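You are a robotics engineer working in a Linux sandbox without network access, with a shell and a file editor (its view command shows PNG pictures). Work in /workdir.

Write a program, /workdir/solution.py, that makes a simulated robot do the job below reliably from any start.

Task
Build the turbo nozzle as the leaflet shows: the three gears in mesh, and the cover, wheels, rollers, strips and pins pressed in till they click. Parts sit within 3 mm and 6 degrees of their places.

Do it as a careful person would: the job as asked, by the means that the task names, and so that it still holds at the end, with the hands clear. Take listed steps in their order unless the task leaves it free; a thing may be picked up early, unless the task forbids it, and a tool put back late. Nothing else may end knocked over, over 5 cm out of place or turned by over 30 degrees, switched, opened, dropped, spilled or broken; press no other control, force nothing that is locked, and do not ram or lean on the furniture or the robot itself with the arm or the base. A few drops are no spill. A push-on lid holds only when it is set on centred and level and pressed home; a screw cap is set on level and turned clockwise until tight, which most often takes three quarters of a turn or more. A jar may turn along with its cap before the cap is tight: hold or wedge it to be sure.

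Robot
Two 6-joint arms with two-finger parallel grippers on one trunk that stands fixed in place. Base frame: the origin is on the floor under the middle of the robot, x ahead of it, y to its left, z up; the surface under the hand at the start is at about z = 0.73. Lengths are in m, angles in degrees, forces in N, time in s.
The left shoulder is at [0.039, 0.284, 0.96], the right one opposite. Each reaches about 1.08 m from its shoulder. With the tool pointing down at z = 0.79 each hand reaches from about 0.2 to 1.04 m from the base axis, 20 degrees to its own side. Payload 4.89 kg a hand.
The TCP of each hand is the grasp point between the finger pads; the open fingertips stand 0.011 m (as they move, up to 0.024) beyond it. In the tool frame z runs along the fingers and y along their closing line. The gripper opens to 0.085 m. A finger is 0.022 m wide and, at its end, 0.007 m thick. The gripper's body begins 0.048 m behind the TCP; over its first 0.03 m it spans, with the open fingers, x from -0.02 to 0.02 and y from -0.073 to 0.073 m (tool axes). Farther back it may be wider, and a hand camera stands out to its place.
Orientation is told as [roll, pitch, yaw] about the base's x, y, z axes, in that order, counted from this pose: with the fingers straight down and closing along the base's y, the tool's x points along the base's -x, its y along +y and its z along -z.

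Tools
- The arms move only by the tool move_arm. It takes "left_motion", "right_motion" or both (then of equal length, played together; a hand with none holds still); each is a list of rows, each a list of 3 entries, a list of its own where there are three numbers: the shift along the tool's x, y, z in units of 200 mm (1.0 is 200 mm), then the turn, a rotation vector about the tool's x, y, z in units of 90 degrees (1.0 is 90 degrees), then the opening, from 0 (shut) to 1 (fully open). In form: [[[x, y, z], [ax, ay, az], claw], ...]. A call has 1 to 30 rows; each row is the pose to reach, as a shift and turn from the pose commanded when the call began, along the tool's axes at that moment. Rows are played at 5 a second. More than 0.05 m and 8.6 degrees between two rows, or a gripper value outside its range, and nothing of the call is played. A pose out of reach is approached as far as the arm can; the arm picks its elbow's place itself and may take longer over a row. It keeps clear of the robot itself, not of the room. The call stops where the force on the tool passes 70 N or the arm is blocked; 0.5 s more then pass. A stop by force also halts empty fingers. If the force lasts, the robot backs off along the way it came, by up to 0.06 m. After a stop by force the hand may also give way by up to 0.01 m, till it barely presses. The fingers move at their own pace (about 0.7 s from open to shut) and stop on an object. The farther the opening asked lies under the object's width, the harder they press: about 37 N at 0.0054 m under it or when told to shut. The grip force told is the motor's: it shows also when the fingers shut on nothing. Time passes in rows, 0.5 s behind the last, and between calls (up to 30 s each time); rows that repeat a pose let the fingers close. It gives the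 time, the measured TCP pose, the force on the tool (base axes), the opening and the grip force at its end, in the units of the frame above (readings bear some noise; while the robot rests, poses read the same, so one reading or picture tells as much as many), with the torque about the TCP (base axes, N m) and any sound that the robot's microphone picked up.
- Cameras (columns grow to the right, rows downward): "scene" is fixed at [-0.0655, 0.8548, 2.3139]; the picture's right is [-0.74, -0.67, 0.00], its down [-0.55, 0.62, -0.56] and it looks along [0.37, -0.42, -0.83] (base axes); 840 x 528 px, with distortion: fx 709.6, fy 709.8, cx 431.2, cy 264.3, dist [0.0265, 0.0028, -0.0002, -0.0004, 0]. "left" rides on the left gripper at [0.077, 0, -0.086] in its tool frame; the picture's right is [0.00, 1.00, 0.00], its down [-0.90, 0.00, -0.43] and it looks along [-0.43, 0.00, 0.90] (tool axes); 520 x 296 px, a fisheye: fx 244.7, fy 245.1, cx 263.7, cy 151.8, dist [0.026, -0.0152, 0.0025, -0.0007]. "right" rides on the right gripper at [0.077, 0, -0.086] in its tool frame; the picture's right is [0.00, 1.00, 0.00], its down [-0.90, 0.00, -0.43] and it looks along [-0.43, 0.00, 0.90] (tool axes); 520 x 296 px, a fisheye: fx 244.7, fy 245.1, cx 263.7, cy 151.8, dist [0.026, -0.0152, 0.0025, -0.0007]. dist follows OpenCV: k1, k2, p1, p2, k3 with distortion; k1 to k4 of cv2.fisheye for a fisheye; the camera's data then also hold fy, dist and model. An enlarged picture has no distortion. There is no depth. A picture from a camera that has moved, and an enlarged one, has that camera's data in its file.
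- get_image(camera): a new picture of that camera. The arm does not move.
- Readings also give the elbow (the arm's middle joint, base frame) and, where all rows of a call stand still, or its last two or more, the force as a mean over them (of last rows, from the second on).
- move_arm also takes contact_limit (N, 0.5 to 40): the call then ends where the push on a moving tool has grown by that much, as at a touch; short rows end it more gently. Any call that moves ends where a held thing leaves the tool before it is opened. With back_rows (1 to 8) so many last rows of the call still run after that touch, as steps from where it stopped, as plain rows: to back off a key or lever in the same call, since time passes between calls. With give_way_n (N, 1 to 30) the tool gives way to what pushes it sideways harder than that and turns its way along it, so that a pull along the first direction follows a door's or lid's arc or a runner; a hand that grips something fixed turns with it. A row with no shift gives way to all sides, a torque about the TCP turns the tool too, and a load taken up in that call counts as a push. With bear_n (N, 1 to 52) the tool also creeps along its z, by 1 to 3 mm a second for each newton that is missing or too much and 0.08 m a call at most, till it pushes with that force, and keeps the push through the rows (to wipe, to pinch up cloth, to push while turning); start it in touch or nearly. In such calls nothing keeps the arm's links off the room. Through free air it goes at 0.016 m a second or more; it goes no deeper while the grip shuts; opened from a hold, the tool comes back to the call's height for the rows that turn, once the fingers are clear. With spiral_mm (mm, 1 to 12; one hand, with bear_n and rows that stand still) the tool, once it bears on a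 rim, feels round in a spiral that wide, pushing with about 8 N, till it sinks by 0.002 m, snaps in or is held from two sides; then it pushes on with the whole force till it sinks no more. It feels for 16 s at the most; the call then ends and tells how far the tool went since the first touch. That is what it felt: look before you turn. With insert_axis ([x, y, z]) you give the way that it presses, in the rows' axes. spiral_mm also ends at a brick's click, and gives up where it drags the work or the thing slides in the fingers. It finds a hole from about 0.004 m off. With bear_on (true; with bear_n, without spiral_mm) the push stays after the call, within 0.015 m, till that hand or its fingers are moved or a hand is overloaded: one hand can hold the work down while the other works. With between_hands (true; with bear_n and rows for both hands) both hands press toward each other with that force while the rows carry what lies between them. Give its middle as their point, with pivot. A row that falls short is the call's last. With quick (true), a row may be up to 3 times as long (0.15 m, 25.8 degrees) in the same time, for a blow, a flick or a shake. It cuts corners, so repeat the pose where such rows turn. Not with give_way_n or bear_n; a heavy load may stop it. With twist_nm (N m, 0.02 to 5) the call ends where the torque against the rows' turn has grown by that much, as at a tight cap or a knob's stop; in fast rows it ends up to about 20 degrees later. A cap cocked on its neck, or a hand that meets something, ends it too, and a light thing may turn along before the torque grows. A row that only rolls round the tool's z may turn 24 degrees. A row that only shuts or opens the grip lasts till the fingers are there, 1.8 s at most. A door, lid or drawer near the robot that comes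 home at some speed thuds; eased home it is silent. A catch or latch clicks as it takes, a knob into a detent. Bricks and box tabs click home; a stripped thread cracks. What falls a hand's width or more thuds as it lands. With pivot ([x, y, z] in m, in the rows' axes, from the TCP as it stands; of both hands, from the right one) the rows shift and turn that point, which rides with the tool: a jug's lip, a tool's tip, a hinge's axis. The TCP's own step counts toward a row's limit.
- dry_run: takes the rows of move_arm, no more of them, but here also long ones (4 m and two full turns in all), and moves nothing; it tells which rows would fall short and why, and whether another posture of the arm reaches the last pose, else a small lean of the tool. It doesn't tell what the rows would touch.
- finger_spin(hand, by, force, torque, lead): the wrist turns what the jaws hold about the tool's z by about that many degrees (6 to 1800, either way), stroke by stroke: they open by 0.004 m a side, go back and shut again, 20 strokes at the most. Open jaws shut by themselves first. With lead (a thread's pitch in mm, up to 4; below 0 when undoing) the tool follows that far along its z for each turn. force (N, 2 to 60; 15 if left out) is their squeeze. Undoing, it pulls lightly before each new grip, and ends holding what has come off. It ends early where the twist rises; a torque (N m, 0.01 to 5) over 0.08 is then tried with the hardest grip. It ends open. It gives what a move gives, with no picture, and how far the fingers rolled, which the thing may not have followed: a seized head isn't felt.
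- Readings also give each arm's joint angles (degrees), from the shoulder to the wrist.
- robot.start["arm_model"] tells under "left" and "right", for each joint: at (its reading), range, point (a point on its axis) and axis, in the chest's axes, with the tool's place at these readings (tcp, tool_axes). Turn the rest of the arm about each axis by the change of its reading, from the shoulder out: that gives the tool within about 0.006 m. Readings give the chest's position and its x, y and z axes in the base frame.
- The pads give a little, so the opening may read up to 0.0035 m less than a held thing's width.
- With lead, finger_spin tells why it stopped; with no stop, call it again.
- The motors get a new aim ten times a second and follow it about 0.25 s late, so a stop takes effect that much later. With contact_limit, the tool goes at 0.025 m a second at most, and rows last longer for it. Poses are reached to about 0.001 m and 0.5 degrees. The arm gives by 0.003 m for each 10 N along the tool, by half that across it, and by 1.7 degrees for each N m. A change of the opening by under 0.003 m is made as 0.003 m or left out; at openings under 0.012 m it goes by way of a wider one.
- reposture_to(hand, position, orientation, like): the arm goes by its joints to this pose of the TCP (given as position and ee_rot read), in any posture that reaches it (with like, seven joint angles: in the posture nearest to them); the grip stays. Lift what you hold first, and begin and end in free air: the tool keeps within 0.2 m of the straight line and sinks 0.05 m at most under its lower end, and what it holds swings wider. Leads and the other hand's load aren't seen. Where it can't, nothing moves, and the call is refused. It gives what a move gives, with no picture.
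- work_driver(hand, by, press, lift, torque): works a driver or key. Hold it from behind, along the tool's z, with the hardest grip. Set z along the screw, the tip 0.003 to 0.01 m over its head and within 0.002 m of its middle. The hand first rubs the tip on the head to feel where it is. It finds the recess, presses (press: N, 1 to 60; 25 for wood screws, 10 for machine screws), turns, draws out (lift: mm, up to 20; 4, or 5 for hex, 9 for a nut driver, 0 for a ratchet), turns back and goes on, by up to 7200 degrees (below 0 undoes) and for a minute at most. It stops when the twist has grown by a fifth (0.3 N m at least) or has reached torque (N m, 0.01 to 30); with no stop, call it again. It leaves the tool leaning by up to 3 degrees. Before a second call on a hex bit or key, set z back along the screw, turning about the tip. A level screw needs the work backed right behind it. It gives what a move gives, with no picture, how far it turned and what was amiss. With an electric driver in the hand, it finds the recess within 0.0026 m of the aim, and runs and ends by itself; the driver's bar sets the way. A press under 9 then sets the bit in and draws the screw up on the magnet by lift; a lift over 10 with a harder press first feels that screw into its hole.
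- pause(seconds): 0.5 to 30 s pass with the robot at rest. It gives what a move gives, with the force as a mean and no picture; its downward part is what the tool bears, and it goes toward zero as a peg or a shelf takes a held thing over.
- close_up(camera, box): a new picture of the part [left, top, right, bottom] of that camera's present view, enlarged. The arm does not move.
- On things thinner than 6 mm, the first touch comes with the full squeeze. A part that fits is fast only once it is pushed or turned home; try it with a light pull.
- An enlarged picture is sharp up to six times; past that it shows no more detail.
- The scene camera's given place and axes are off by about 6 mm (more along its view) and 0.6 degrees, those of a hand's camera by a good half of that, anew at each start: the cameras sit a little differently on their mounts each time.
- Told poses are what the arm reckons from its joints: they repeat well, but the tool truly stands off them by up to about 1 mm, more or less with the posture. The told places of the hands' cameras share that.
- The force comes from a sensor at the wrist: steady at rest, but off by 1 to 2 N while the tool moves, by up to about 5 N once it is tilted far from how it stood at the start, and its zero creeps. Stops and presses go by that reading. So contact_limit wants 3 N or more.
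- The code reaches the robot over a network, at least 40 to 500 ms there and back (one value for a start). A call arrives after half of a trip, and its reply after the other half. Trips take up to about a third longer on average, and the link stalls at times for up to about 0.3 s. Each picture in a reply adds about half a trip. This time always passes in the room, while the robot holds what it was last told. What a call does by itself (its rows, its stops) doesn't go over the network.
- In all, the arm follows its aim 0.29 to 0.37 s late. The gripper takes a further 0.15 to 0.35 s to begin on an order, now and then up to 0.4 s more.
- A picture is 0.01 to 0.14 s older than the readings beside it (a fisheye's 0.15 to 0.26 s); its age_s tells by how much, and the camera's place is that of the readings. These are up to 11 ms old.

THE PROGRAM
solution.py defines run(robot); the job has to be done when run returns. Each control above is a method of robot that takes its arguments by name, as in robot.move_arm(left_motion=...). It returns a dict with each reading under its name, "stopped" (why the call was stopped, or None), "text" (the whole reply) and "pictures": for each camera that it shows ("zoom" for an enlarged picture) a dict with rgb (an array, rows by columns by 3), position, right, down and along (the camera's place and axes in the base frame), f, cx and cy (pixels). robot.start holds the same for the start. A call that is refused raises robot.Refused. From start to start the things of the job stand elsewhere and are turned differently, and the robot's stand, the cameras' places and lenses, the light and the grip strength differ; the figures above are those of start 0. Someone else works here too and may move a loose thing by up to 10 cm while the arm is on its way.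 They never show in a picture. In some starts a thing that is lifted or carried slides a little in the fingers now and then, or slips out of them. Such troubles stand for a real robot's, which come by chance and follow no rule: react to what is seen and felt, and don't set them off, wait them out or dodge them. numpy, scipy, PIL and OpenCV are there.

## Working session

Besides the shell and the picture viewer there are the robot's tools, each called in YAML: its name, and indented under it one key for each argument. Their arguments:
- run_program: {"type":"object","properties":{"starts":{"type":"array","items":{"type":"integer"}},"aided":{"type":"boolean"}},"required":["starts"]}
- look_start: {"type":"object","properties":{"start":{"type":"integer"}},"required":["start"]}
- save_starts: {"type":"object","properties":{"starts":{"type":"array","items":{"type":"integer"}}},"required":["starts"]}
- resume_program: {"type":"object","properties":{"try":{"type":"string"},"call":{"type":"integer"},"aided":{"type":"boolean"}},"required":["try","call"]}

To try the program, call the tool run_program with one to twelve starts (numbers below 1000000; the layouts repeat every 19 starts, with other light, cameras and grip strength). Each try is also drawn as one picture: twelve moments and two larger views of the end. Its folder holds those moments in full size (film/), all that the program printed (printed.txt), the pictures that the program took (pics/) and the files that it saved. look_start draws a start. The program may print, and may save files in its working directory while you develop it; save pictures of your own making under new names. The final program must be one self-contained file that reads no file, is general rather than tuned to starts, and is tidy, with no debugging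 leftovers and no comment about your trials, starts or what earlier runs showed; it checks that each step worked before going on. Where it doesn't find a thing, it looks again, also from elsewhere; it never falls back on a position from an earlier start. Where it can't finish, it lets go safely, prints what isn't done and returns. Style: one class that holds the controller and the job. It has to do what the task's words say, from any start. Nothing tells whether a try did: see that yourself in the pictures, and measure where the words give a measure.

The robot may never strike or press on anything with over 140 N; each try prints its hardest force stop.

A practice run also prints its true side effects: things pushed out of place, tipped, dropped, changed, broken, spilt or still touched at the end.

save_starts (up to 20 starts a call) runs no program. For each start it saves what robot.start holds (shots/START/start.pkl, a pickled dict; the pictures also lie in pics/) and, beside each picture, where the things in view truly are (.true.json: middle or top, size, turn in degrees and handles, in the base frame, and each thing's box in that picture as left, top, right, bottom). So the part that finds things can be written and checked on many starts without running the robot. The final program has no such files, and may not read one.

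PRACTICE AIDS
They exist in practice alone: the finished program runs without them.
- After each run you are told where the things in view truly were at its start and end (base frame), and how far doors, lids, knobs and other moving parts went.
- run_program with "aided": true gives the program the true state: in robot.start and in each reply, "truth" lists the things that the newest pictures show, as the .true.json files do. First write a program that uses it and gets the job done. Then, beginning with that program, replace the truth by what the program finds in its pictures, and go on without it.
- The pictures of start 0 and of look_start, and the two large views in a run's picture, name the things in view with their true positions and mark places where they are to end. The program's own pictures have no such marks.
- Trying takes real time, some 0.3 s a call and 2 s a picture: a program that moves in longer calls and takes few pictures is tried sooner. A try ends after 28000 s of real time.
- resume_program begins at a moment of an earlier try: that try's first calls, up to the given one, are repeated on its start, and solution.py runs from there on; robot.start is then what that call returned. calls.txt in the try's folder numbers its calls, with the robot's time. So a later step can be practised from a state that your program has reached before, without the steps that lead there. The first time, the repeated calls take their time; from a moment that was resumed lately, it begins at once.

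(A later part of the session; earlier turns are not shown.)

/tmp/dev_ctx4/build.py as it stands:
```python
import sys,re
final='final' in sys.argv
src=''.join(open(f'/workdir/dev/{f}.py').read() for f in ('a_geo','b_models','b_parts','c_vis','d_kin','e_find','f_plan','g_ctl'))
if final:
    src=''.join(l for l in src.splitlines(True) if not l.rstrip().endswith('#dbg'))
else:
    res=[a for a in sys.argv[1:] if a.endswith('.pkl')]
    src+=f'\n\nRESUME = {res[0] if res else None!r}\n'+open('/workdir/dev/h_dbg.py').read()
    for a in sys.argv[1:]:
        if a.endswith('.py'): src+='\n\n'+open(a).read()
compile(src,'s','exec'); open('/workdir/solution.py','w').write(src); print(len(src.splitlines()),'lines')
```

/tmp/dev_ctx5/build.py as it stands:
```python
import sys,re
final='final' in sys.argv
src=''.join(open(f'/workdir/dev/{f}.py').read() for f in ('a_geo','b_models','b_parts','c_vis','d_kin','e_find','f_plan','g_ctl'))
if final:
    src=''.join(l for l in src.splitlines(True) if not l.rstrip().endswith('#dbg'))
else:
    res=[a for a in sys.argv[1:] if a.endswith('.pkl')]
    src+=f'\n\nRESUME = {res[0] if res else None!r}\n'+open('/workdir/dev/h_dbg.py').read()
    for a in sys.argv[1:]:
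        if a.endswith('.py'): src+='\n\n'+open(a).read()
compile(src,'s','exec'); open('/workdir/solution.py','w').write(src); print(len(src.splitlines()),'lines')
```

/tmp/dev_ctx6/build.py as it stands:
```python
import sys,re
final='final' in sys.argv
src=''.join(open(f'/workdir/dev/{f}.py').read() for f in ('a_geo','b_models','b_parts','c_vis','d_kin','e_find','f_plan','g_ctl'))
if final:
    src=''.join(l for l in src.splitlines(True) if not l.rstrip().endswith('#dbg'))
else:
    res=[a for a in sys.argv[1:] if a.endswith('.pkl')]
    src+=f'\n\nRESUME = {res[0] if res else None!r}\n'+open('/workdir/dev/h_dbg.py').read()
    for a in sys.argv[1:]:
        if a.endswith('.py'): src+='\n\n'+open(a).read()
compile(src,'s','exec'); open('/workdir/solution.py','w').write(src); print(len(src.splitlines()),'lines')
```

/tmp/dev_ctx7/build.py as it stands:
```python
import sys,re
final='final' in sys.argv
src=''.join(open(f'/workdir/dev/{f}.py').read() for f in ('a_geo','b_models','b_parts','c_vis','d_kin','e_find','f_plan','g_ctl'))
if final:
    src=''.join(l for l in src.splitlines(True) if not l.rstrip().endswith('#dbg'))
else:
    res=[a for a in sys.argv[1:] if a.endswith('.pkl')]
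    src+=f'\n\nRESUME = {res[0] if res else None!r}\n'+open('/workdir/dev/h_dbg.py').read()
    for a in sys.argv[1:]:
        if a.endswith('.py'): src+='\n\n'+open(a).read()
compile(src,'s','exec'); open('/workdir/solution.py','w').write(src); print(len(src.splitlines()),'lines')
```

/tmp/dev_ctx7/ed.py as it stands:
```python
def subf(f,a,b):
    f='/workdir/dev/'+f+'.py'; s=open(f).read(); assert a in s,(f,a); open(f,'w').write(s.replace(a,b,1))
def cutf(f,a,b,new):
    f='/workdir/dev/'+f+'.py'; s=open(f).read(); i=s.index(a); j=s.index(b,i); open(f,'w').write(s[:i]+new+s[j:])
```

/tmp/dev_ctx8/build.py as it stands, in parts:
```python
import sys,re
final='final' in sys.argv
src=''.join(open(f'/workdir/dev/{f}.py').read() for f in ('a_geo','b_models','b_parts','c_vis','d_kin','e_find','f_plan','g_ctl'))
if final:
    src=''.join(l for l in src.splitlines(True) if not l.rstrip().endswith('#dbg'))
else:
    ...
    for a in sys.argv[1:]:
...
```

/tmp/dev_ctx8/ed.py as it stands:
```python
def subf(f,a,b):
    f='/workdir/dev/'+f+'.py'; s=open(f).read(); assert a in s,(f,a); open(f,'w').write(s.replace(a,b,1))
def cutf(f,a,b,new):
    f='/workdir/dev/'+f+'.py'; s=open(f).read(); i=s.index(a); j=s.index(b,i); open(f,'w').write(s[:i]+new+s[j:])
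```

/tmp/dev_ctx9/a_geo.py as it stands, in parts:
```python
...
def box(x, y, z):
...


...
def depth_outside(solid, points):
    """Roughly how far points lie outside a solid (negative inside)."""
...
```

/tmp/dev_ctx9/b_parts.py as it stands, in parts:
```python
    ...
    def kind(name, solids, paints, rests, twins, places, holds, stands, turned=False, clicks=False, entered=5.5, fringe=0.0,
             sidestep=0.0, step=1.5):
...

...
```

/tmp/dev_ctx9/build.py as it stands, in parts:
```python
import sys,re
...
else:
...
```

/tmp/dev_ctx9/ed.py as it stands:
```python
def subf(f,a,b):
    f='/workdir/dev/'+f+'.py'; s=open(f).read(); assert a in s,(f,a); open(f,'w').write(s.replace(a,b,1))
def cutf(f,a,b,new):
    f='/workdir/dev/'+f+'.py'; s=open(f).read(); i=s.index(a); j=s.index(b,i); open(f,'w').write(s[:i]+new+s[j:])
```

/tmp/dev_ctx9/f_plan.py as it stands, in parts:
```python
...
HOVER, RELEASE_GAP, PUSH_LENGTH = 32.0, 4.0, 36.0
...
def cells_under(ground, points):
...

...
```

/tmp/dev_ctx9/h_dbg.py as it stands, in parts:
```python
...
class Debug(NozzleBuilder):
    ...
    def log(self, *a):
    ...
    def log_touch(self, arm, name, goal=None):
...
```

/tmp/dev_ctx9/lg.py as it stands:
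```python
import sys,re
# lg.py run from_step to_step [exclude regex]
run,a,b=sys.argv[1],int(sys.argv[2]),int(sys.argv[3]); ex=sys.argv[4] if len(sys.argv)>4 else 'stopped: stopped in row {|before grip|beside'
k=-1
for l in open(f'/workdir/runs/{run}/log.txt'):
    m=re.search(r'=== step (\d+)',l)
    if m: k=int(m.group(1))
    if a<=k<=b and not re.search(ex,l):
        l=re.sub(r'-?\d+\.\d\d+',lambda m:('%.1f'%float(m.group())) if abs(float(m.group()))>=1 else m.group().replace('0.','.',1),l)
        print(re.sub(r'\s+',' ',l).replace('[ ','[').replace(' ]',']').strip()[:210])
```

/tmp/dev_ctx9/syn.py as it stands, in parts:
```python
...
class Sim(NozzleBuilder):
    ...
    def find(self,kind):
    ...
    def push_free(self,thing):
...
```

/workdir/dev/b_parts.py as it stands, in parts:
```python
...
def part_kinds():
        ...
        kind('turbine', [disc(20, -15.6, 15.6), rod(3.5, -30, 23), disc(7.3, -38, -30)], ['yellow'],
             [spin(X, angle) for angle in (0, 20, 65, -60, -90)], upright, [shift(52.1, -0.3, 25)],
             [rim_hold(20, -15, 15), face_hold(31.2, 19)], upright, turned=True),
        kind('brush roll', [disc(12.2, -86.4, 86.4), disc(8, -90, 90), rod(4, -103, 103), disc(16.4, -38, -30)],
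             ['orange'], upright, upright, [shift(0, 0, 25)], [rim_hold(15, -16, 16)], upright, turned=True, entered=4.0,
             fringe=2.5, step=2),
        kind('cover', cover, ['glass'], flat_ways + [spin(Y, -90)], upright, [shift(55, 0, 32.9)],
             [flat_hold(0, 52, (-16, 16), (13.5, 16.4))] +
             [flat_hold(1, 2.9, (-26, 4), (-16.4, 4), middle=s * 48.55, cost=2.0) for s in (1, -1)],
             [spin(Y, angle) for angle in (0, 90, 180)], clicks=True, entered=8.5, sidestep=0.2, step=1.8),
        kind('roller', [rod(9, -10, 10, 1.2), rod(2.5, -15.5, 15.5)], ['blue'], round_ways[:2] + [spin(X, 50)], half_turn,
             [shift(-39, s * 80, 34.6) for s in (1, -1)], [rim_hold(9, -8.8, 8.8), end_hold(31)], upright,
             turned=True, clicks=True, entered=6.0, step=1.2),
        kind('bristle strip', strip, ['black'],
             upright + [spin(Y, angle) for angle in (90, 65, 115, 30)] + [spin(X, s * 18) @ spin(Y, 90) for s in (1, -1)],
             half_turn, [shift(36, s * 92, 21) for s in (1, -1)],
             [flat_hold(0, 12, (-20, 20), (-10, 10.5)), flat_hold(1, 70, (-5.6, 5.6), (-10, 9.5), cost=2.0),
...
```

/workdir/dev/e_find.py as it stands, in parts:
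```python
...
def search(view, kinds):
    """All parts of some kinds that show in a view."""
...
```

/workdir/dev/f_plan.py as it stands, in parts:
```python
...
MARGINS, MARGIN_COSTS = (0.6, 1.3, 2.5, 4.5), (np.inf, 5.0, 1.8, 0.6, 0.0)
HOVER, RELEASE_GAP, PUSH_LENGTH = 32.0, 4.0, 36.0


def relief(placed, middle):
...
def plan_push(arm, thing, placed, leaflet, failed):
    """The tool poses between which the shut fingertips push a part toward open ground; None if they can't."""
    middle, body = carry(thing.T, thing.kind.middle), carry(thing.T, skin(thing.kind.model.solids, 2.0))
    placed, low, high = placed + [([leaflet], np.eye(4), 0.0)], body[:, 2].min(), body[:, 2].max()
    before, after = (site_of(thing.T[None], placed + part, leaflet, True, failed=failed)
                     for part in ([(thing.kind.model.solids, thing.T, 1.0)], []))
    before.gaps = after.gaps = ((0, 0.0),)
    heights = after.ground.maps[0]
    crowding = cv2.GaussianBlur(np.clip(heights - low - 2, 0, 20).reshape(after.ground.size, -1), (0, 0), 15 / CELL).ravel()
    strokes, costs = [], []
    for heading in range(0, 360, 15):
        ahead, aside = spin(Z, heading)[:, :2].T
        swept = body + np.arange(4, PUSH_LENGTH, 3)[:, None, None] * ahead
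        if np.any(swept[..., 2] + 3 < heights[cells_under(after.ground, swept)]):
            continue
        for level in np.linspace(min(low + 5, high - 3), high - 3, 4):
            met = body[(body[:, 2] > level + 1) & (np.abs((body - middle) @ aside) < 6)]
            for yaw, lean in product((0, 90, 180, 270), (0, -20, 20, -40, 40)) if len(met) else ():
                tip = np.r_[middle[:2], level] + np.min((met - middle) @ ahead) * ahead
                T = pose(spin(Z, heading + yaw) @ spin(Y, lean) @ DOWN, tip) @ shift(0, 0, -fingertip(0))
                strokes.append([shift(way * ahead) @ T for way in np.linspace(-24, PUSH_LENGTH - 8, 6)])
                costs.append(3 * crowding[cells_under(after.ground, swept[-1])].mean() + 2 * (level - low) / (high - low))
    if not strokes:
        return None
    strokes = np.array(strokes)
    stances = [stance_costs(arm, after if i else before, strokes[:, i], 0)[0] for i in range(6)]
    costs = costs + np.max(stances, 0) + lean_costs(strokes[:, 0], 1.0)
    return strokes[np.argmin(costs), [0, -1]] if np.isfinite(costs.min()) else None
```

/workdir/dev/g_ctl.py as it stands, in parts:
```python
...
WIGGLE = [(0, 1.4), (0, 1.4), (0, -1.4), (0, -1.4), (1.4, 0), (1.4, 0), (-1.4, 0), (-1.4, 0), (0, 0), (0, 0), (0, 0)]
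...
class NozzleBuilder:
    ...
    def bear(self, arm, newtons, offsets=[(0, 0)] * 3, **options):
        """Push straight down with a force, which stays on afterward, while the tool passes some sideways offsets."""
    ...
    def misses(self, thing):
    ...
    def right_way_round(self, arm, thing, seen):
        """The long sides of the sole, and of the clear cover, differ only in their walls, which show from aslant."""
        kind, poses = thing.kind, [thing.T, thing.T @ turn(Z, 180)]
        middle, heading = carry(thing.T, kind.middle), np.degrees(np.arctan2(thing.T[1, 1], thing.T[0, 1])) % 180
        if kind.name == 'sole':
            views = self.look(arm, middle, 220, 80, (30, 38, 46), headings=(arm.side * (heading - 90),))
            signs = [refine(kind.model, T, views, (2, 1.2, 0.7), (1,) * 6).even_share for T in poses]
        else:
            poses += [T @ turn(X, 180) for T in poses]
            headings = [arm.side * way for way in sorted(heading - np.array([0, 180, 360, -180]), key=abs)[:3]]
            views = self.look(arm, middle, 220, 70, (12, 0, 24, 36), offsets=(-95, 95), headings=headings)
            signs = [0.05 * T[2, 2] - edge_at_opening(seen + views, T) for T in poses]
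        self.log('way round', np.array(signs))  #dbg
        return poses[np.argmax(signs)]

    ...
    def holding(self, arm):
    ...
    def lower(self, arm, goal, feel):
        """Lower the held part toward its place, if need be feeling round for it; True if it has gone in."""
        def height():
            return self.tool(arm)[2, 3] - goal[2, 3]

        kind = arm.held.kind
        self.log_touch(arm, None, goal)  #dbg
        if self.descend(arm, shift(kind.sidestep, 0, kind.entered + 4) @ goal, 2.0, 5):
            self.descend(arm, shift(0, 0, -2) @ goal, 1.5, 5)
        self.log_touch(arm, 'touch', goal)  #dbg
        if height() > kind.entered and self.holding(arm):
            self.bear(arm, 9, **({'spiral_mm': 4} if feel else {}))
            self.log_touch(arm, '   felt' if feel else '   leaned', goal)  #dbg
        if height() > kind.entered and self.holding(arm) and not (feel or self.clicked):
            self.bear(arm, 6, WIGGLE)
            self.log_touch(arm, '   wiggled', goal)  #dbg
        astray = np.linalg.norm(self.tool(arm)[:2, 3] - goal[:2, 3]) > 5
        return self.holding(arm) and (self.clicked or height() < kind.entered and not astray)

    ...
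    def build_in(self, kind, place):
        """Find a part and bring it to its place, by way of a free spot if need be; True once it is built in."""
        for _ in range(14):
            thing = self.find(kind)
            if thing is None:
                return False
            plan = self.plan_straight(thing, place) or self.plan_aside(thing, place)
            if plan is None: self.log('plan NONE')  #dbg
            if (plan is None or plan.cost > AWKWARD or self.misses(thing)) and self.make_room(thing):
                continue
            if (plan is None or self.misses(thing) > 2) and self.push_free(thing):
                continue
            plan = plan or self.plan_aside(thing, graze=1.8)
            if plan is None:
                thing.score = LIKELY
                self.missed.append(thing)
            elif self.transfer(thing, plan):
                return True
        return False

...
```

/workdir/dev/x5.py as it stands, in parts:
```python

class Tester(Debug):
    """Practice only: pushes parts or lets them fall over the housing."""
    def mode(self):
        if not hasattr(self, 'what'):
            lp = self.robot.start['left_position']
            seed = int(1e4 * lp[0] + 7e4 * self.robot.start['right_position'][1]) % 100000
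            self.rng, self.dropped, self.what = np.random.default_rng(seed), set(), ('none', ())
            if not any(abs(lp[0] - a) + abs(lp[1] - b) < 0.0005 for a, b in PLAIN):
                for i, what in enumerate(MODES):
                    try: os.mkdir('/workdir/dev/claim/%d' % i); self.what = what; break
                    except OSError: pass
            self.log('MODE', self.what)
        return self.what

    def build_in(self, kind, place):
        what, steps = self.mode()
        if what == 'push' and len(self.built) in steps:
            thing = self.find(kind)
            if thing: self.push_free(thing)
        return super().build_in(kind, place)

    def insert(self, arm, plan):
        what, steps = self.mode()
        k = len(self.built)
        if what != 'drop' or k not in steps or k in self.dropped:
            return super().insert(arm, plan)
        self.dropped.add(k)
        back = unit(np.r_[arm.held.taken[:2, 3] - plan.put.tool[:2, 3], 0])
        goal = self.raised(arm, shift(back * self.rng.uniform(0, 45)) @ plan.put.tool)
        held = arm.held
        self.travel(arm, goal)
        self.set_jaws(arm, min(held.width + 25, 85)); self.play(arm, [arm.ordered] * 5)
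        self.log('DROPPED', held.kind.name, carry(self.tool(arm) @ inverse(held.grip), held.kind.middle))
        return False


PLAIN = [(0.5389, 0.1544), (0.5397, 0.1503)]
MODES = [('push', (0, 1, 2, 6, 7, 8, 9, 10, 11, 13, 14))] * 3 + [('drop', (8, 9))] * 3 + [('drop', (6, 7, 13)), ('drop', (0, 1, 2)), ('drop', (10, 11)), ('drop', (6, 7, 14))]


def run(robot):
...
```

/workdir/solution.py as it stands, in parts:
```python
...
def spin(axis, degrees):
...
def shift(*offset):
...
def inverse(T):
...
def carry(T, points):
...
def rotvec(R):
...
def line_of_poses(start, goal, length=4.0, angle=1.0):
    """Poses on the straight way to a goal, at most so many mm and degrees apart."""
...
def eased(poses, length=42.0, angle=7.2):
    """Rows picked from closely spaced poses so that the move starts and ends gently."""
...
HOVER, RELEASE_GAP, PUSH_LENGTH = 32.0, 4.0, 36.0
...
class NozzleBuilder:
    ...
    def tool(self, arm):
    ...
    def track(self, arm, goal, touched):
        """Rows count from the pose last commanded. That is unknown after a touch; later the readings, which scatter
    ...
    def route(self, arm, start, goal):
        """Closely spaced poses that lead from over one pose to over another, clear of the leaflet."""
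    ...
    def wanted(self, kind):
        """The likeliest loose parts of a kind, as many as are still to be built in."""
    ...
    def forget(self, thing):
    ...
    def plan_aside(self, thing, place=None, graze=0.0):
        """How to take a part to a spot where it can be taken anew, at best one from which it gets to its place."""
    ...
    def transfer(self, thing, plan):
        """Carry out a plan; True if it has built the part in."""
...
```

```bash
cd /workdir; cat > /tmp/e2.py <<'EOF'
exec(open('/workdir/dev/ed.py').read())
subf('b_parts',"middle=s * 48.55, cost=2.0)","middle=s * 48.55, cost=6.0)")
subf('g_ctl',"sorted(heading - np.array([0, 180, 360, -180]), key=abs)[:3]]","sorted(heading + np.array([-360, -180, 0, 180]), key=abs)]")
subf('f_plan',"HOVER, RELEASE_GAP, PUSH_LENGTH = 32.0, 4.0, 36.0\n","HOVER, RELEASE_GAP, PUSH_LENGTH = 32.0, 4.0, 36.0\nSAFE_GROUND = box((-200, 215), (-450, 500), (-200, 200))  # well inside the table's edges\n")
subf('f_plan',"""        if np.any(swept[..., 2] + 3 < heights[cells_under(after.ground, swept)]):
""","""        outside = depth_outside(SAFE_GROUND, np.array([middle, middle + PUSH_LENGTH * ahead]))
        if outside[1] > max(outside[0] - PUSH_LENGTH / 2, 0) or np.any(swept[..., 2] + 3 < heights[cells_under(after.ground, swept)]):
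""")
subf('g_ctl',"""        for _ in range(14):
            thing = self.find(kind)""","""        pushes = 0
        for _ in range(14):
            thing = self.find(kind)""")
subf('g_ctl',"""            if (plan is None or self.misses(thing) > 2) and self.push_free(thing):
                continue""","""            if (plan is None or self.misses(thing) > 2) and pushes < 4 and self.push_free(thing):
                pushes += 1
                continue""")
EOF
python3 /tmp/e2.py; grep -n "def depth_outside" -A4 dev/a_geo.py; export OMP_NUM_THREADS=1 OPENBLAS_NUM_THREADS=1; (timeout 500 python3 dev/t49.py | cut -c1-330 | tail -9 > /tmp/o0 & timeout 500 python3 dev/syn.py "[160,161,162,163]" > /tmp/o1; wait); cat /tmp/o0 /tmp/o1; for r in 1007 1000 1001; do python3 dev/lg.py 030_start$r 13 15 'scan|stopped'; done
```

```text
111:def depth_outside(solid, points):
112-    """Roughly how far points lie outside a solid (negative inside)."""
113-    if solid.profile is None:
114-        return (points @ solid.normals.T - solid.offsets).max(-1)
115-    s, ends = points[..., solid.axis], solid.profile[[0, -1], 0]
90 229 True r [v c12 w3 37>52 tip[-21. -49.  -6.] to[-10. 270.] up[0. 0. 1.]] [F c1 w52 15>15 tip[ 0.  1. 13.] to[55.  0.] up[0. 0. 1.]] 1s
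90 97 True  [v c12 w3 37>52 tip[-21. -49.  -6.] to[  0. 340.] up[0. 0. 1.]] [F c1 w52 15>15 tip[ 0.  1. 13.] to[55.  0.] up[0. 0. 1.]] 1s
90 15 True  [v c13 w3 37>52 tip[-21.  49.  -6.] to[-140.  330.] up[0. 0. 1.]] [F c1 w52 15>15 tip[ 0.  1. 13.] to[55.  0.] up[0. 0. 1.]] 1s
180 6 True r [v c33 w3 52>38 tip[-10. -49.  -6.] to[-140.  -60.] up[-1.  0.  0.]] [v c12 w3 37>53 tip[-21. -49.  -6.] to[-140.   40.] up[0. 0. 1.]] [F c1 w52 15>15 tip[ 0. -1. 13.] to[55.  0.] up[0. 0. 1.]] 3s
180 293 True r [v c33 w3 52>38 tip[-10. -49.  -6.] to[-190.  -90.] up[-1.  0.  0.]] [v c12 w3 37>52 tip[-21.  49.  -6.] to[-190.   10.] up[0. 0. 1.]] [F c1 w52 15>15 tip[ 0. -1. 13.] to[55.  0.] up[0. 0. 1.]] 3s
180 329 True r [v c33 w3 52>38 tip[-10. -49.  -6.] to[-140.  -60.] up[-1.  0.  0.]] [v c12 w3 37>53 tip[-21. -49.  -6.] to[-140.   40.] up[0. 0. 1.]] [F c1 w52 15>15 tip[ 0. -1. 13.] to[55.  0.] up[0. 0. 1.]] 3s
-90 218 True r [v c46 w3 45>45 tip[-12. -49.  -5.] to[-140.   40.] up[-0.  0. -1.]]r [v c34 w3 37>52 tip[-15.  49. -12.] to[-140.  180.] up[-1.  0.  0.]] [v c12 w3 37>53 tip[-21.  49.  -6.] to[-10. 230.] up[0. 0. 1.]] [F c1 w52 15>15 tip[ 0.  1. 13.] to[55.  0.] up[0. 0. 1.]] 5s
-90 263 True r [v c46 w3 52>38 tip[ -7. -49. -12.] to[  0. 340.] up[-0.  0. -1.]]r [v c33 w3 52>38 tip[-10.  49.  -6.] to[-140.  -60.] up[-1.  0.  0.]] [v c12 w3 37>53 tip[-21. -49.  -6.] to[-140.   40.] up[0. 0. 1.]] [F c1 w52 15>15 tip[ 0. -1. 13.] to[55.  0.] up[0. 0. 1.]] 4s
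-90 196 True r [v c46 w3 45>45 tip[ -7.  49. -10.] to[-140.  330.] up[-0.  0. -1.]]r [v c41 w3 0>0 tip[-11.  49. -10.] to[-140.  200.] up[-0.  0. -1.]]r [v c35 w3 30>60 tip[-10.  49.  -4.] to[-140.   60.] up[-1.  0.  0.]] [v c12 w3 37>53 tip[-21.  49.  -6.] to[-10. 230.] up[0. 0. 1.]] [F c1 w52 15>15 tip[ 0.  1. 13.] to[55.  0.]
160 ((541), (40)) 7:rp? **FAIL roller [230. -24.   1.] up [ 0.06 -0.53  0.85]** 82s
161 ((691), (-10)) 27s
162 ((641), (-60)) 15s
163 ((591), (90)) 0:v21F 41s
1005 === step 13 lock pin call 394 real 1820 cpu 128
1015 inspect lock pin -> lock pin [-99.3 -204.9 -5.0] [0. -1. -.01] 1.1 .71 .83 -1.0 pic 130
1015 plan right VIA c7.1 w18 -45/ 0> 45/ 0 open 30 25 to [-180. -177. -4.2] tip [0. -.99 -.24] pic 130
1026 before grip [-0.3 .02 1.1 0.4 .23 -0.] .78 152
1032 gripped 17.6 17.9 35.0 [.16 -0.7 .81] [.21 .21 -.52 .03 -.07 -.02]
1034 in hand [.17 -.16 .04 .26 -.08 -0.] .83 116 pic 132
1047 in hand [-.13 -.08 .06 0. .05 .09] .81 117 pic 133
1051 touch [.12 .29 -.14 -0. 0. -0.] [1.9 0.1 0.4]
1062 inspect lock pin -> lock pin [-180.9 -176.7 -4.3] [-0.2 -0. .98] 1.2 .78 .84 .06 pic 135
1062 plan right final c9.5 w18 60/ 0>-30/ 0 open 30 22 to [0. 122. 29.9] tip [0. -3.0 -2.2] pic 135
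1074 before grip [-.03 .35 .12 .32 -0. -.08] .83 156
1080 gripped 17.6 17.9 34.7 [-.54 1.4 1.5] [-.13 -0.3 .46 -0.3 -.15 .12]
1082 in hand [-.07 .25 .54 0. -0.1 0.] .84 122 pic 137
1091 in hand [-.12 -.44 .14 -.05 -.04 0.] .77 126 pic 138
1091 housing here [.92 .71 -.39 -.02 -.01 -.02] .54 490
1099 touch [.09 -.46 8.9 -.04 .14 -.04] F [0.8 -0.3 -1.6] at w 17.9
1101 heard: snap
1101 push 24 [.09 .04 .89 -.61 -.11 -.13] F [-2.3 -2.9 13.9] at [-9. 5.] w 17.9
1104 eased [.29 -.16 .99 -.13 .04 .02] F [-0.7 -1.3 5.5] at [-7. 38.] w 17.6
1106 housing here [1.2 .65 -.18 -.01 .02 -.03] .56 417
1106 seated [.11 .44 1.3 .28 .03 -0.] .73 126 off 1.5 clicked pic 139
1106 === step 14 lock pin call 431 real 1997 cpu 137
1117 inspect lock pin -> lock pin [53.7 -379.8 7.0] [0. 0. 1.] 1.2 .77 .80 -.88 pic 141
1117 plan right final c8.2 w18 -45/ 0> 45/ 0 open 30 25 to [0. -122. 29.9] tip [0. .19 -.94] pic 141
1126 before grip [.83 -.74 .81 -.25 -.41 0.4] .73 109
1132 gripped 17.6 17.6 34.9 [-.38 -.53 .51] [.11 -.49 0.7 -.24 .15 .05]
1134 in hand [-.24 -.24 1. -0. -.27 .02] .83 98 pic 143
1142 in hand [-.19 .41 .44 -0. .09 0.] .84 98 pic 144
1142 housing here [2.2 .89 -.02 .01 -0. .17] .50 215
1149 touch [-.25 -.09 11.7 -0.1 -.03 -.17] F [-0.5 0.6 -0.8] at w 17.6
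1167 felt [-3.9 -1.7 2.8 1.5 -.54 2.7] F [-0.4 -0.1 6.7] at [55. 22.] w 17.6
1169 heard: snap
1169 push 24 [-3.8 -1.7 -.24 2.0 -.72 2.9] F [8.9 -1.5 19.1] at [15. 0.] w 17.6
1171 eased [-3.9 -1.2 .06 1.1 -.75 2.7] F [12.6 -0.8 4.6] at [71. -7.] w 17.6
1175 short [-4.2 .89 -1.9 .11 1.0 .41]
1175 housing here [-1.4 -.89 -.41 .02 0. -.27] .54 294
1175 seated [-.55 -0.2 2.3 .63 -1.6 -0.] .77 108 off 2.7 clicked pic 145
1175 === step 15 None call 452 real 2177 cpu 141
998 === step 13 lock pin call 460 real 1883 cpu 171
1006 inspect lock pin -> lock pin [-5.4 -167.2 7.1] [0.2 -.01 .98] 1.1 .71 .81 -.56 pic 154
1006 plan right final c11.3 w18 -45/ 0> 45/ 0 open 30 25 to [0. 122. 29.9] tip [0. -2.6 2.4] pic 154
1014 before grip [.44 .54 .12 -.01 .01 -.04] .75 116
1019 gripped 17.6 17.7 43.1 [.93 -2.2 -1.0] [.57 .17 .03 .01 .08 -.02]
1021 in hand [.11 .21 .18 -0. .23 .22] .79 98 pic 156
1028 in hand [-1.6 .06 -1.1 -.14 1.3 0.] .75 98 pic 157
1028 housing here [.79 1.1 -.43 -.03 -.01 -.06] .61 317
1034 touch [.06 .16 9.9 -.07 .05 .13] F [-0.2 0. -3.] at w 17.7
1036 heard: snap
1036 push 24 [-.04 .56 1.7 -.76 -.38 -.03] F [-2.6 -3.3 13.8] at [-3. -9.] w 17.7
1038 eased [.06 .16 2.0 -.23 -.09 0.1] F [-0.7 -0.9 4.4] at [17. 11.] w 17.7
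1040 housing here [.37 1.3 .07 -0. -0. -.06] .63 331
1040 seated [.15 -.07 .78 .49 .34 0.] .79 108 off .90 clicked pic 158
1040 === step 14 lock pin call 480 real 1974 cpu 175
1048 inspect lock pin -> lock pin [66.7 -436.8 -4.7] [.13 0. .99] 1.2 .80 .83 -.44 pic 160
1048 plan right final c7.9 w18 45/ 0>-45/ 0 open 30 25 to [0. -122. 29.9] tip [0. .19 -.94] pic 160
1058 before grip [-.17 .07 .23 -.45 -.14 .05] .78 145
1063 gripped 17.6 18.1 42.2 [-.22 2.4 .79] [-0.1 -.46 .07 -.15 .03 -.02]
1065 in hand [-.21 .23 .95 0. -.25 .77] .84 113 pic 162
1068 LOST lock pin [57.9 -406.4 94.2] .00
1081 inspect lock pin -> lock pin [66.9 -475.0 -4.5] [.13 -0. .99] 1.2 .73 .87 -.21 pic 165
1081 plan right VIA c0.5 w18 0/ 0> 0/ 0 open 30 25 to [170. -357. 7.8] tip [0. -.75 -5.5] pic 165
1091 before grip [-0.1 -0. .06 .04 0. -.17] .76 163
1095 gripped 17.6 17.7 42.6 [.45 -.03 .81] [.38 -0.1 -.19 .15 -.09 .14]
1097 in hand [.28 -.05 0.4 -0. -.23 -0.] .84 118 pic 167
1103 in hand [.05 -.06 -0.2 -0. -.02 .01] .86 118 pic 168
1106 touch [.27 .15 -.22 -0.3 0.1 -.31] [0.7 0.3 0.3]
1116 inspect lock pin -> lock pin [170.0 -356.6 7.8] [-0. 0. 1.] 1.2 .79 .77 -.05 pic 170
1116 plan right final c9.0 w18 30/ 0>-60/ 0 open 30 25 to [0. -122. 29.9] tip [0. .66 -3.6] pic 170
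1125 before grip [.27 -.23 .19 .01 0. .03] .86 112
1129 gripped 17.6 18.1 43.3 [1.1 -2.2 .26] [0.4 -.13 .07 .23 -.26 -.07]
1131 in hand [-.51 -.03 .24 0. .39 .79] .86 122 pic 172
1141 in hand [.44 .18 -.62 .71 -.05 -0.] .75 122 pic 173
1141 housing here [.75 1.2 -.35 .01 .01 -.01] .54 352
1146 touch [-.17 -.53 12.8 -.23 -.07 -.01] F [-0.1 -0.1 -0.2] at w 17.7
1156 felt [-2.5 -.53 4.1 1.2 -.96 1.4] F [0.6 -0.5 6.7] at [-0. -11.] w 17.7
1158 heard: snap
1158 push 24 [-2.2 -1.2 -.27 2.3 -1.1 1.5] F [-1.1 0.5 17.2] at [-6. 1.] w 17.7
1160 eased [-2.3 -.93 .03 1.5 -1.1 1.3] F [3. 2.4 5.4] at [4. -4.] w 17.7
1163 housing here [-1.2 .58 -.56 .03 .03 -.04] .62 239
1163 seated [-.49 .11 1.2 -.29 -.06 0.] .70 84 off 1.4 clicked pic 174
1163 === step 15 None call 534 real 2216 cpu 188
888 === step 13 lock pin call 383 real 1694 cpu 130
897 inspect lock pin -> lock pin [62.7 -282.2 8.0] [-.13 -0. .99] 1.1 .75 .71 .24 pic 128
897 plan right VIA c0.4 w18 -8/ 0> -7/ 0 open 30 25 to [10. 223. 7.8] tip [0. -4.4 5.0] pic 128
909 before grip [-.33 .18 0.1 .16 -.17 .19] .75 155
915 gripped 17.6 18.0 38.8 [-.21 -.65 -.27] [.27 -.47 .29 .06 .08 .04]
916 in hand [.17 .11 .07 -0. .06 .02] .73 114 pic 130
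925 in hand [.06 -.02 -0.1 0. -0. -.06] .75 113 pic 131
929 touch [.62 .26 .36 .06 -0. .02] [0. 0. 0.8]
944 inspect lock pin -> lock pin [12.1 222.5 8.0] [.03 -.01 1.] 1.2 .83 .77 .18 pic 133
944 plan left final c8.3 w18 38/ 0>-52/ 0 open 30 25 to [0. 122. 29.9] tip [0. 1.9 1.4] pic 133
953 before grip [-0.7 -.29 .45 -.38 0. .01] .87 133
958 gripped 17.6 17.6 38.5 [-1.7 -1.1 -.16] [-.12 .18 .21 -0.3 -.08 .21]
960 in hand [-.23 .01 .09 0. .14 -.75] .87 92 pic 135
968 in hand [-.09 -.07 .09 .05 -.17 -0.] .82 91 pic 136
968 housing here [0.3 -.04 .44 -.02 .07 .09] .48 401
974 touch [.15 -.23 9.1 -0. -.27 -.04] F [0.3 0.4 -2.6] at w 17.6
976 heard: snap
976 push 24 [.35 -.03 .85 -.91 -.16 -0.1] F [-2.6 -0.4 12.3] at [4. 4.] w 17.6
979 eased [.35 -.43 1.1 -.21 -.15 -0.] F [0.5 -0.9 4.1] at [37. 22.] w 17.6
981 housing here [.06 -0.8 .58 0. .02 -.04] .67 222
981 seated [.07 .32 1.1 -0.4 .59 -0.] .79 98 off 1.2 clicked pic 137
981 === step 14 lock pin call 420 real 1885 cpu 143
994 inspect lock pin -> lock pin [.86 -176.6 8.4] [.18 0. .98] 1.1 .74 .80 .79 pic 139
994 plan right final c7.5 w18 -37/ 0> 52/ 0 open 30 25 to [0. -122. 29.9] tip [0. .73 3.] pic 139
1002 before grip [.57 .36 -0.4 .05 -.38 .24] .74 137
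1007 gripped 17.6 17.6 39.1 [-.37 -1.3 1.9] [.14 .25 .78 .02 -.15 .11]
1008 in hand [.15 -.08 -0.1 0. .14 -.32] .77 99 pic 141
1017 in hand [-.11 0. -.08 -.06 -.17 0.] .82 99 pic 142
1017 housing here [1.4 -.01 -.07 .01 -.01 .09] .53 230
1023 touch [.27 .27 8.4 -.09 .21 -.19] F [-0.1 -0.2 -2.9] at w 17.6
1025 heard: snap
1025 push 24 [.47 .07 .14 1.2 -.08 .12] F [-4.3 -1.1 14.4] at [1. 17.] w 17.6
1027 eased [.57 .27 .44 .41 .15 -.06] F [-2.8 -0.4 7.1] at [12. 17.] w 17.6
1030 housing here [1.8 0. -.38 .04 -.02 .15] .50 301
1030 seated [0.1 .02 1.3 -.46 -.12 .02] .74 137 off 1.4 clicked pic 143
1030 === step 15 None call 441 real 1998 cpu 147
```

```bash
cd /workdir; sed -i 's/SAFE_GROUND = box((-200, 215)/SAFE_GROUND = box((-200, 300)/' dev/f_plan.py; cat > dev/t51.py <<'EOF'
import glob,re,numpy as np
hs=[]
for f in sorted(glob.glob('/workdir/runs/0[23]*_*/log.txt')):
    run=f.split('/')[-2]
    if run[:3]<'022': continue
    L=open(f).read().split('\n'); step=None; final=False
    for i,l in enumerate(L):
        m=re.search(r'=== step (\d+)',l)
        if m: step=int(m.group(1))
        if 'plan ' in l: final=' final ' in l; pl=l
        m=re.search(r'touch \[(.*?)\] F',l)
        if m and step in(13,14) and final:
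            v=np.array(m.group(1).split(),float); hs.append(v[2])
            if v[2]>10.6:
                nxt=[x for x in L[i+1:i+9] if re.search('felt|push|snap|lifted|wiggled|leaned',x)][:3]
                sh=lambda x: re.sub(r'\s+',' ',re.sub(r' at .*','',x))
                print(run,step,re.search(r'w\d+ +(\S.*?) open',pl).group(1),sh(l).split(' F')[0],'|',' | '.join(sh(x).split(' F')[0] for x in nxt))
print(len(hs),np.histogram(hs,np.arange(4,16))[0])
EOF
python3 dev/t51.py
```

```text
027_start123 14 32/ 0>-60/ 0  1029 touch [-0.08 -0.53 12.64 -0.17 -0.13 0.11] |  1033 felt [-0.18 -1.13 4.84 1.12 -0.3 0.22] |  1035 heard: snap |  1035 push 24 [ 0.02 -1.13 0.04 2.18 -0.76 0.42]
027_start165 14 -37/ 0> 52/ 0  1138 touch [-0. -0.35 12.39 -0.17 0.17 0.02] |  1155 felt [-3.2 -0.05 2.09 1.93 0.38 -0.96] |  1158 heard: snap |  1158 push 24 [-3. -0.85 -1.61 2.63 0.2 -0.8 ]
027_start176 14 -53/ 0> 38/ 0  871 touch [-0.05 -0.41 11.97 0.01 0.06 0.15] |  889 felt [-2.24 3.29 1.97 0.81 0.53 0.93] |  891 push 24 [-1.74 3.59 1.07 1.61 0.46 1.17] |  892 push 32 [-1.94 3.89 -0.53 1.91 0.23 1.18]
027_start176 14 -53/ 0> 38/ 0  919 touch [ 0.26 -0.66 12.54 -0.08 -0.17 0.03] |  925 felt [0.36 2.94 3.74 1.61 0.15 0.89] |  927 push 24 [0.56 2.54 2.64 2.31 0.16 0.99] |  929 push 32 [0.86 2.44 2.44 2.61 0.16 0.99]
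027_start176 14 -53/ 0> 38/ 0  940 touch [ 0.06 0.46 12.1 -0.05 -0.22 0.01] |  945 felt [-0.73 1.96 3.7 1.55 0.41 0.22] |  947 push 24 [-0.63 1.66 2.3 2.35 0.34 0.36] |  949 push 32 [-0.33 1.56 2.2 2.55 0.26 0.4 ]
027_start176 14 -53/ 0> 38/ 0  960 touch [ 0.45 0.21 12.16 0.1 -0.04 -0.13] |  968 felt [ 1.06 2.91 4.56 1.6 -0.28 -0.72] |  970 push 24 [ 1.25 2.61 2.26 2.5 -0.35 -0.59] |  972 push 32 [ 1.45 2.51 2.16 2.7 -0.35 -0.49]
027_start176 14 -53/ 0> 38/ 0  997 touch [ 0.1 -0.2 12.6 -0.05 -0.12 0.15] |  1007 felt [-0.6 2.9 3.1 1.65 -0.26 -0.32] |  1009 push 24 [-0.2 2.4 2.4 2.44 -0.52 -0.22] |  1011 push 32 [ 0. 2.3 2.2 2.64 -0.52 -0.12]
028_start122 14 46/ 0>-45/ 0  884 touch [-0.19 0.05 12.61 -0.1 -0.17 -0.04] |  894 felt [-2.89 1.66 4.01 1.01 -0.15 1.5 ] |  896 heard: snap |  896 push 24 [-2.49 1.06 0.11 1.79 -0.37 1.66]
028_start138 14 45/ 0>-45/ 0  877 touch [ 0.11 -0.39 12.78 0.04 0.25 0.06] |  886 felt [-3.09 -1.3 4.88 1.83 -0.74 1.87] |  888 heard: snap |  888 push 24 [-2.89 -2. 0.28 2.83 -0.78 2.04]
028_start152 14 45/ 0>-45/ 0  1110 touch [-0.11 -0.24 12.6 0.1 -0.18 0.17] |  1128 felt [-1.81 -0.83 3.3 2.37 0.07 -0.39] |  1130 heard: snap |  1130 push 24 [-1.92 -1.33 -0.6 2.79 -0.48 -0.09]
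029_start108 13 45/ 0>-45/ 0  1218 touch [-0.03 0.16 12.72 -0.15 -0.03 -0.05] |  1228 felt [-2.83 -1.13 4.42 -1.28 -0.73 -1.28] |  1230 heard: snap |  1230 push 24 [-2.53 -0.63 -0.18 -2.23 -1.25 -1.24]
030_start1000 14 30/ 0>-60/ 0  1146 touch [-0.17 -0.53 12.83 -0.23 -0.07 -0.01] |  1156 felt [-2.47 -0.53 4.13 1.18 -0.96 1.38] |  1158 heard: snap |  1158 push 24 [-2.17 -1.23 -0.27 2.27 -1.11 1.49]
030_start1007 14 -45/ 0> 45/ 0  1149 touch [-0.25 -0.09 11.66 -0.1 -0.03 -0.17] |  1167 felt [-3.85 -1.69 2.76 1.51 -0.54 2.74] |  1169 heard: snap |  1169 push 24 [-3.75 -1.69 -0.24 2.05 -0.72 2.94]
030_start1010 14 29/ 0>-60/ 0  980 touch [ 0.09 -0.11 12.33 -0.05 0.19 0.01] |  998 heard: snap |  998 felt [-1.21 -2.81 0.33 2.09 -1.2 -1.3 ]
89 [ 0  0  1  0 38 31  5  2 12  0  0]
```

```bash
cd /workdir; cat > /tmp/e3.py <<'EOF'
exec(open('/workdir/dev/ed.py').read())
cutf('g_ctl',"""        if height() > kind.entered and self.holding(arm):
            self.bear(arm, 9, **(""","        astray = ","""        for newtons, options in [(9, {}), (6, {'offsets': WIGGLE})] + [(9, {'spiral_mm': 4})] * feel:
            if height() > kind.entered and self.holding(arm) and not self.clicked:
                self.bear(arm, newtons, **options)
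                self.log_touch(arm, '   felt' if 'spiral_mm' in options else '   wiggled' if options else '   leaned', goal)  #dbg
""")
subf('g_ctl','''"""Lower the held part toward its place, if need be feeling round for it; True if it has gone in."""''','''"""Lower the held part toward its place. Where it sticks, lean on it, wiggle it and, if told to, feel round in a
        spiral. True if it has gone in."""''')
EOF
python3 /tmp/e3.py; grep -n "def lower" -A22 dev/g_ctl.py; for s in 1003 1007 1000 1010; do python3 - <<EOF
import re
print($s, re.findall(r'left_position[^\n]*', open('/workdir/runs/030_start$s/calls.txt').read())[:1])
EOF
done; ls runs/030_start1003; head -c 600 runs/030_start1003/calls.txt; ls shots | tr '\n' ' ' | head -c 600
```

```text
495:    def lower(self, arm, goal, feel):
496-        """Lower the held part toward its place. Where it sticks, lean on it, wiggle it and, if told to, feel round in a
497-        spiral. True if it has gone in."""
498-        def height():
499-            return self.tool(arm)[2, 3] - goal[2, 3]
500-
501-        kind = arm.held.kind
502-        self.log_touch(arm, None, goal)  #dbg
503-        if self.descend(arm, shift(kind.sidestep, 0, kind.entered + 4) @ goal, 2.0, 5):
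504-            self.descend(arm, shift(0, 0, -2) @ goal, 1.5, 5)
505-        self.log_touch(arm, 'touch', goal)  #dbg
506-        for newtons, options in [(9, {}), (6, {'offsets': WIGGLE})] + [(9, {'spiral_mm': 4})] * feel:
507-            if height() > kind.entered and self.holding(arm) and not self.clicked:
508-                self.bear(arm, newtons, **options)
509-                self.log_touch(arm, '   felt' if 'spiral_mm' in options else '   wiggled' if options else '   leaned', goal)  #dbg
510-        astray = np.linalg.norm(self.tool(arm)[:2, 3] - goal[:2, 3]) > 5
511-        return self.holding(arm) and (self.clicked or height() < kind.entered and not astray)
512-
513-    def push_home(self, arm):
514-        """Push ever harder till the click is heard."""
515-        for newtons in PUSHES:
516-            if not self.clicked:
517-                self.bear(arm, newtons)
1003 []
1007 []
1000 []
1010 []
calls.txt
film
film.png
log.txt
pics
printed.txt
solution.py
state00.pkl
state01.pkl
state02.pkl
state03.pkl
state04.pkl
state05.pkl
v
1 2.9 s move_arm
2 4.7 s move_arm
3 6.4 s move_arm
4 6.7 s close_up
5 8.5 s move_arm
6 8.6 s close_up
7 10.4 s move_arm
8 10.6 s close_up
9 14.3 s move_arm
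10 14.5 s close_up
11 18.2 s move_arm
12 18.4 s close_up
13 20.4 s move_arm
14 20.5 s close_up
15 23.9 s move_arm
16 24.1 s close_up
17 33.4 s move_arm
18 33.5 s close_up
19 41.9 s move_arm
20 42.1 s close_up
21 49.8 s move_arm
22 49.9 s close_up
23 57.5 s move_arm
24 60.0 s move_arm
25 61.9 s move_arm
26 62.0 s close_up
27 64.1 s move_arm
28 64.2 s close_up
29 66.0 s move_arm
30 66.1 s close_up
31 69.9 s move_arm
32 70.0 s close_up
33 73.60 1 10 100 101 102 103 104 105 106 107 108 109 11 110 111 112 113 114 115 116 117 118 119 12 120 121 122 123 124 125 126 127 128 129 13 130 131 132 133 134 135 136 137 138 139 14 140 141 142 143 144 145 146 147 148 149 15 150 151 152 153 154 155 156 157 158 159 16 160 161 162 163 164 165 166 167 168 169 17 170 171 172 173 174 175 176 177 178 179 18 180 181 182 183 184 185 186 187 188 189 190 191 192 193 194 195 196 197 198 199 2 3 4 5 6 7 8 9 
```

save_starts:
  starts: [1000,1003,1007,1010,122,138]

```text
shots/1000: start.pkl, pics/000_scene.true.json, pics/000_right.true.json, pics/000_left.true.json
shots/1003: start.pkl, pics/000_scene.true.json, pics/000_right.true.json, pics/000_left.true.json
shots/1007: start.pkl, pics/000_scene.true.json, pics/000_right.true.json, pics/000_left.true.json
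shots/1010: start.pkl, pics/000_scene.true.json, pics/000_right.true.json, pics/000_left.true.json
shots/122: start.pkl, pics/000_scene.true.json, pics/000_right.true.json, pics/000_left.true.json
shots/138: start.pkl, pics/000_scene.true.json, pics/000_right.true.json, pics/000_left.true.json
```

```bash
cd /workdir; python3 - <<'EOF'
import pickle
P=[tuple(pickle.load(open(f'/workdir/shots/{s}/start.pkl','rb'))['left_position'][:2]) for s in (1000,1003,1007,1010,122,138)]
print(P)
open('/workdir/dev/x6.py','w').write('''

class Tester(Debug):
    """Practice only: turns the cover over or lets large parts fall on their way."""
    def mode(self):
        if not hasattr(self, 'what'):
            lp = self.robot.start['left_position']
            seed = int(1e4 * lp[0] + 7e4 * self.robot.start['right_position'][1]) %% 100000
            self.rng, self.dropped, self.what = np.random.default_rng(seed), set(), ('none', ())
            if not any(abs(lp[0] - a) + abs(lp[1] - b) < 0.0005 for a, b in PLAIN):
                for i, what in enumerate(MODES):
                    try: os.mkdir('/workdir/dev/claim/%%d' %% i); self.what = what; break
                    except OSError: pass
            self.log('MODE', self.what)
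        return self.what

    def build_in(self, kind, place):
        what, angles = self.mode()
        if what == 'flip' and kind.name == 'cover':
            stands = kind.stands
            for angle in angles:
                kind.stands = [spin(Y, angle)]
                thing = self.find(kind)
                plan = thing and self.plan_aside(thing)
                self.log('FLIP', angle, plan is not None)
                if plan: self.transfer(thing, plan)
            kind.stands = stands
            for thing in self.wanted(kind):
                self.forget(thing); self.leads.append(thing.T[:2, 3])
            self.log('FLIPPED')
        return super().build_in(kind, place)

    def insert(self, arm, plan):
        what, steps = self.mode()
        k = len(self.built)
        if what != 'toss' or steps.count(k) <= sum(d[0] == k for d in self.dropped):
            return super().insert(arm, plan)
        self.dropped.add((k, len(self.dropped)))
        start = self.tool(arm); held = arm.held
        path = self.route(arm, start, shift(0, 0, HOVER) @ plan.put.tool)
        poses = eased([start] + line_of_poses(start, path[0], 1.0), 25) + eased(path) + [path[-1]]
        n = max(3, next((i for i, T in enumerate(poses) if np.linalg.norm(T[:2, 3] - start[:2, 3]) > self.rng.uniform(5, 50)), 3) - 2)
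        back = inverse(arm.ordered)
        rows = [[((back @ T)[:3, 3] / 200).tolist(), (rotvec(back @ T) / 90).tolist(), 0.0 if i < n else min(held.width + 20, 85) / 85] for i, T in enumerate(poses[:n + 4])]
        self.state = self.robot.move_arm(**{arm.name + '_motion': rows}); self.track(arm, self.tool(arm), True)
        self.log('DROPPED', held.kind.name, carry(self.tool(arm) @ inverse(held.grip), held.kind.middle))
        return False


PLAIN = %r
MODES = [('flip', (90, 180)), ('flip', (90, 180, -90)), ('flip', (90, 180)), ('toss', (5, 5, 12, 12)), ('toss', (4, 5, 5, 12, 12)), ('toss', (3, 5, 5, 12))]


def run(robot):
    cv2.setNumThreads(1)
    Tester(robot).run()
''' % P)
EOF
rmdir dev/claim/* 2>/dev/null; python3 dev/build.py dev/x6.py; python3 -c "import solution"; wc -l solution.py
```

```text
[(0.6173, 0.2735), (0.6139, 0.22), (0.5078, 0.2379), (0.5458, 0.1272), (0.5351, 0.1674), (0.6218, 0.312)]
2100 lines
2100 solution.py
```

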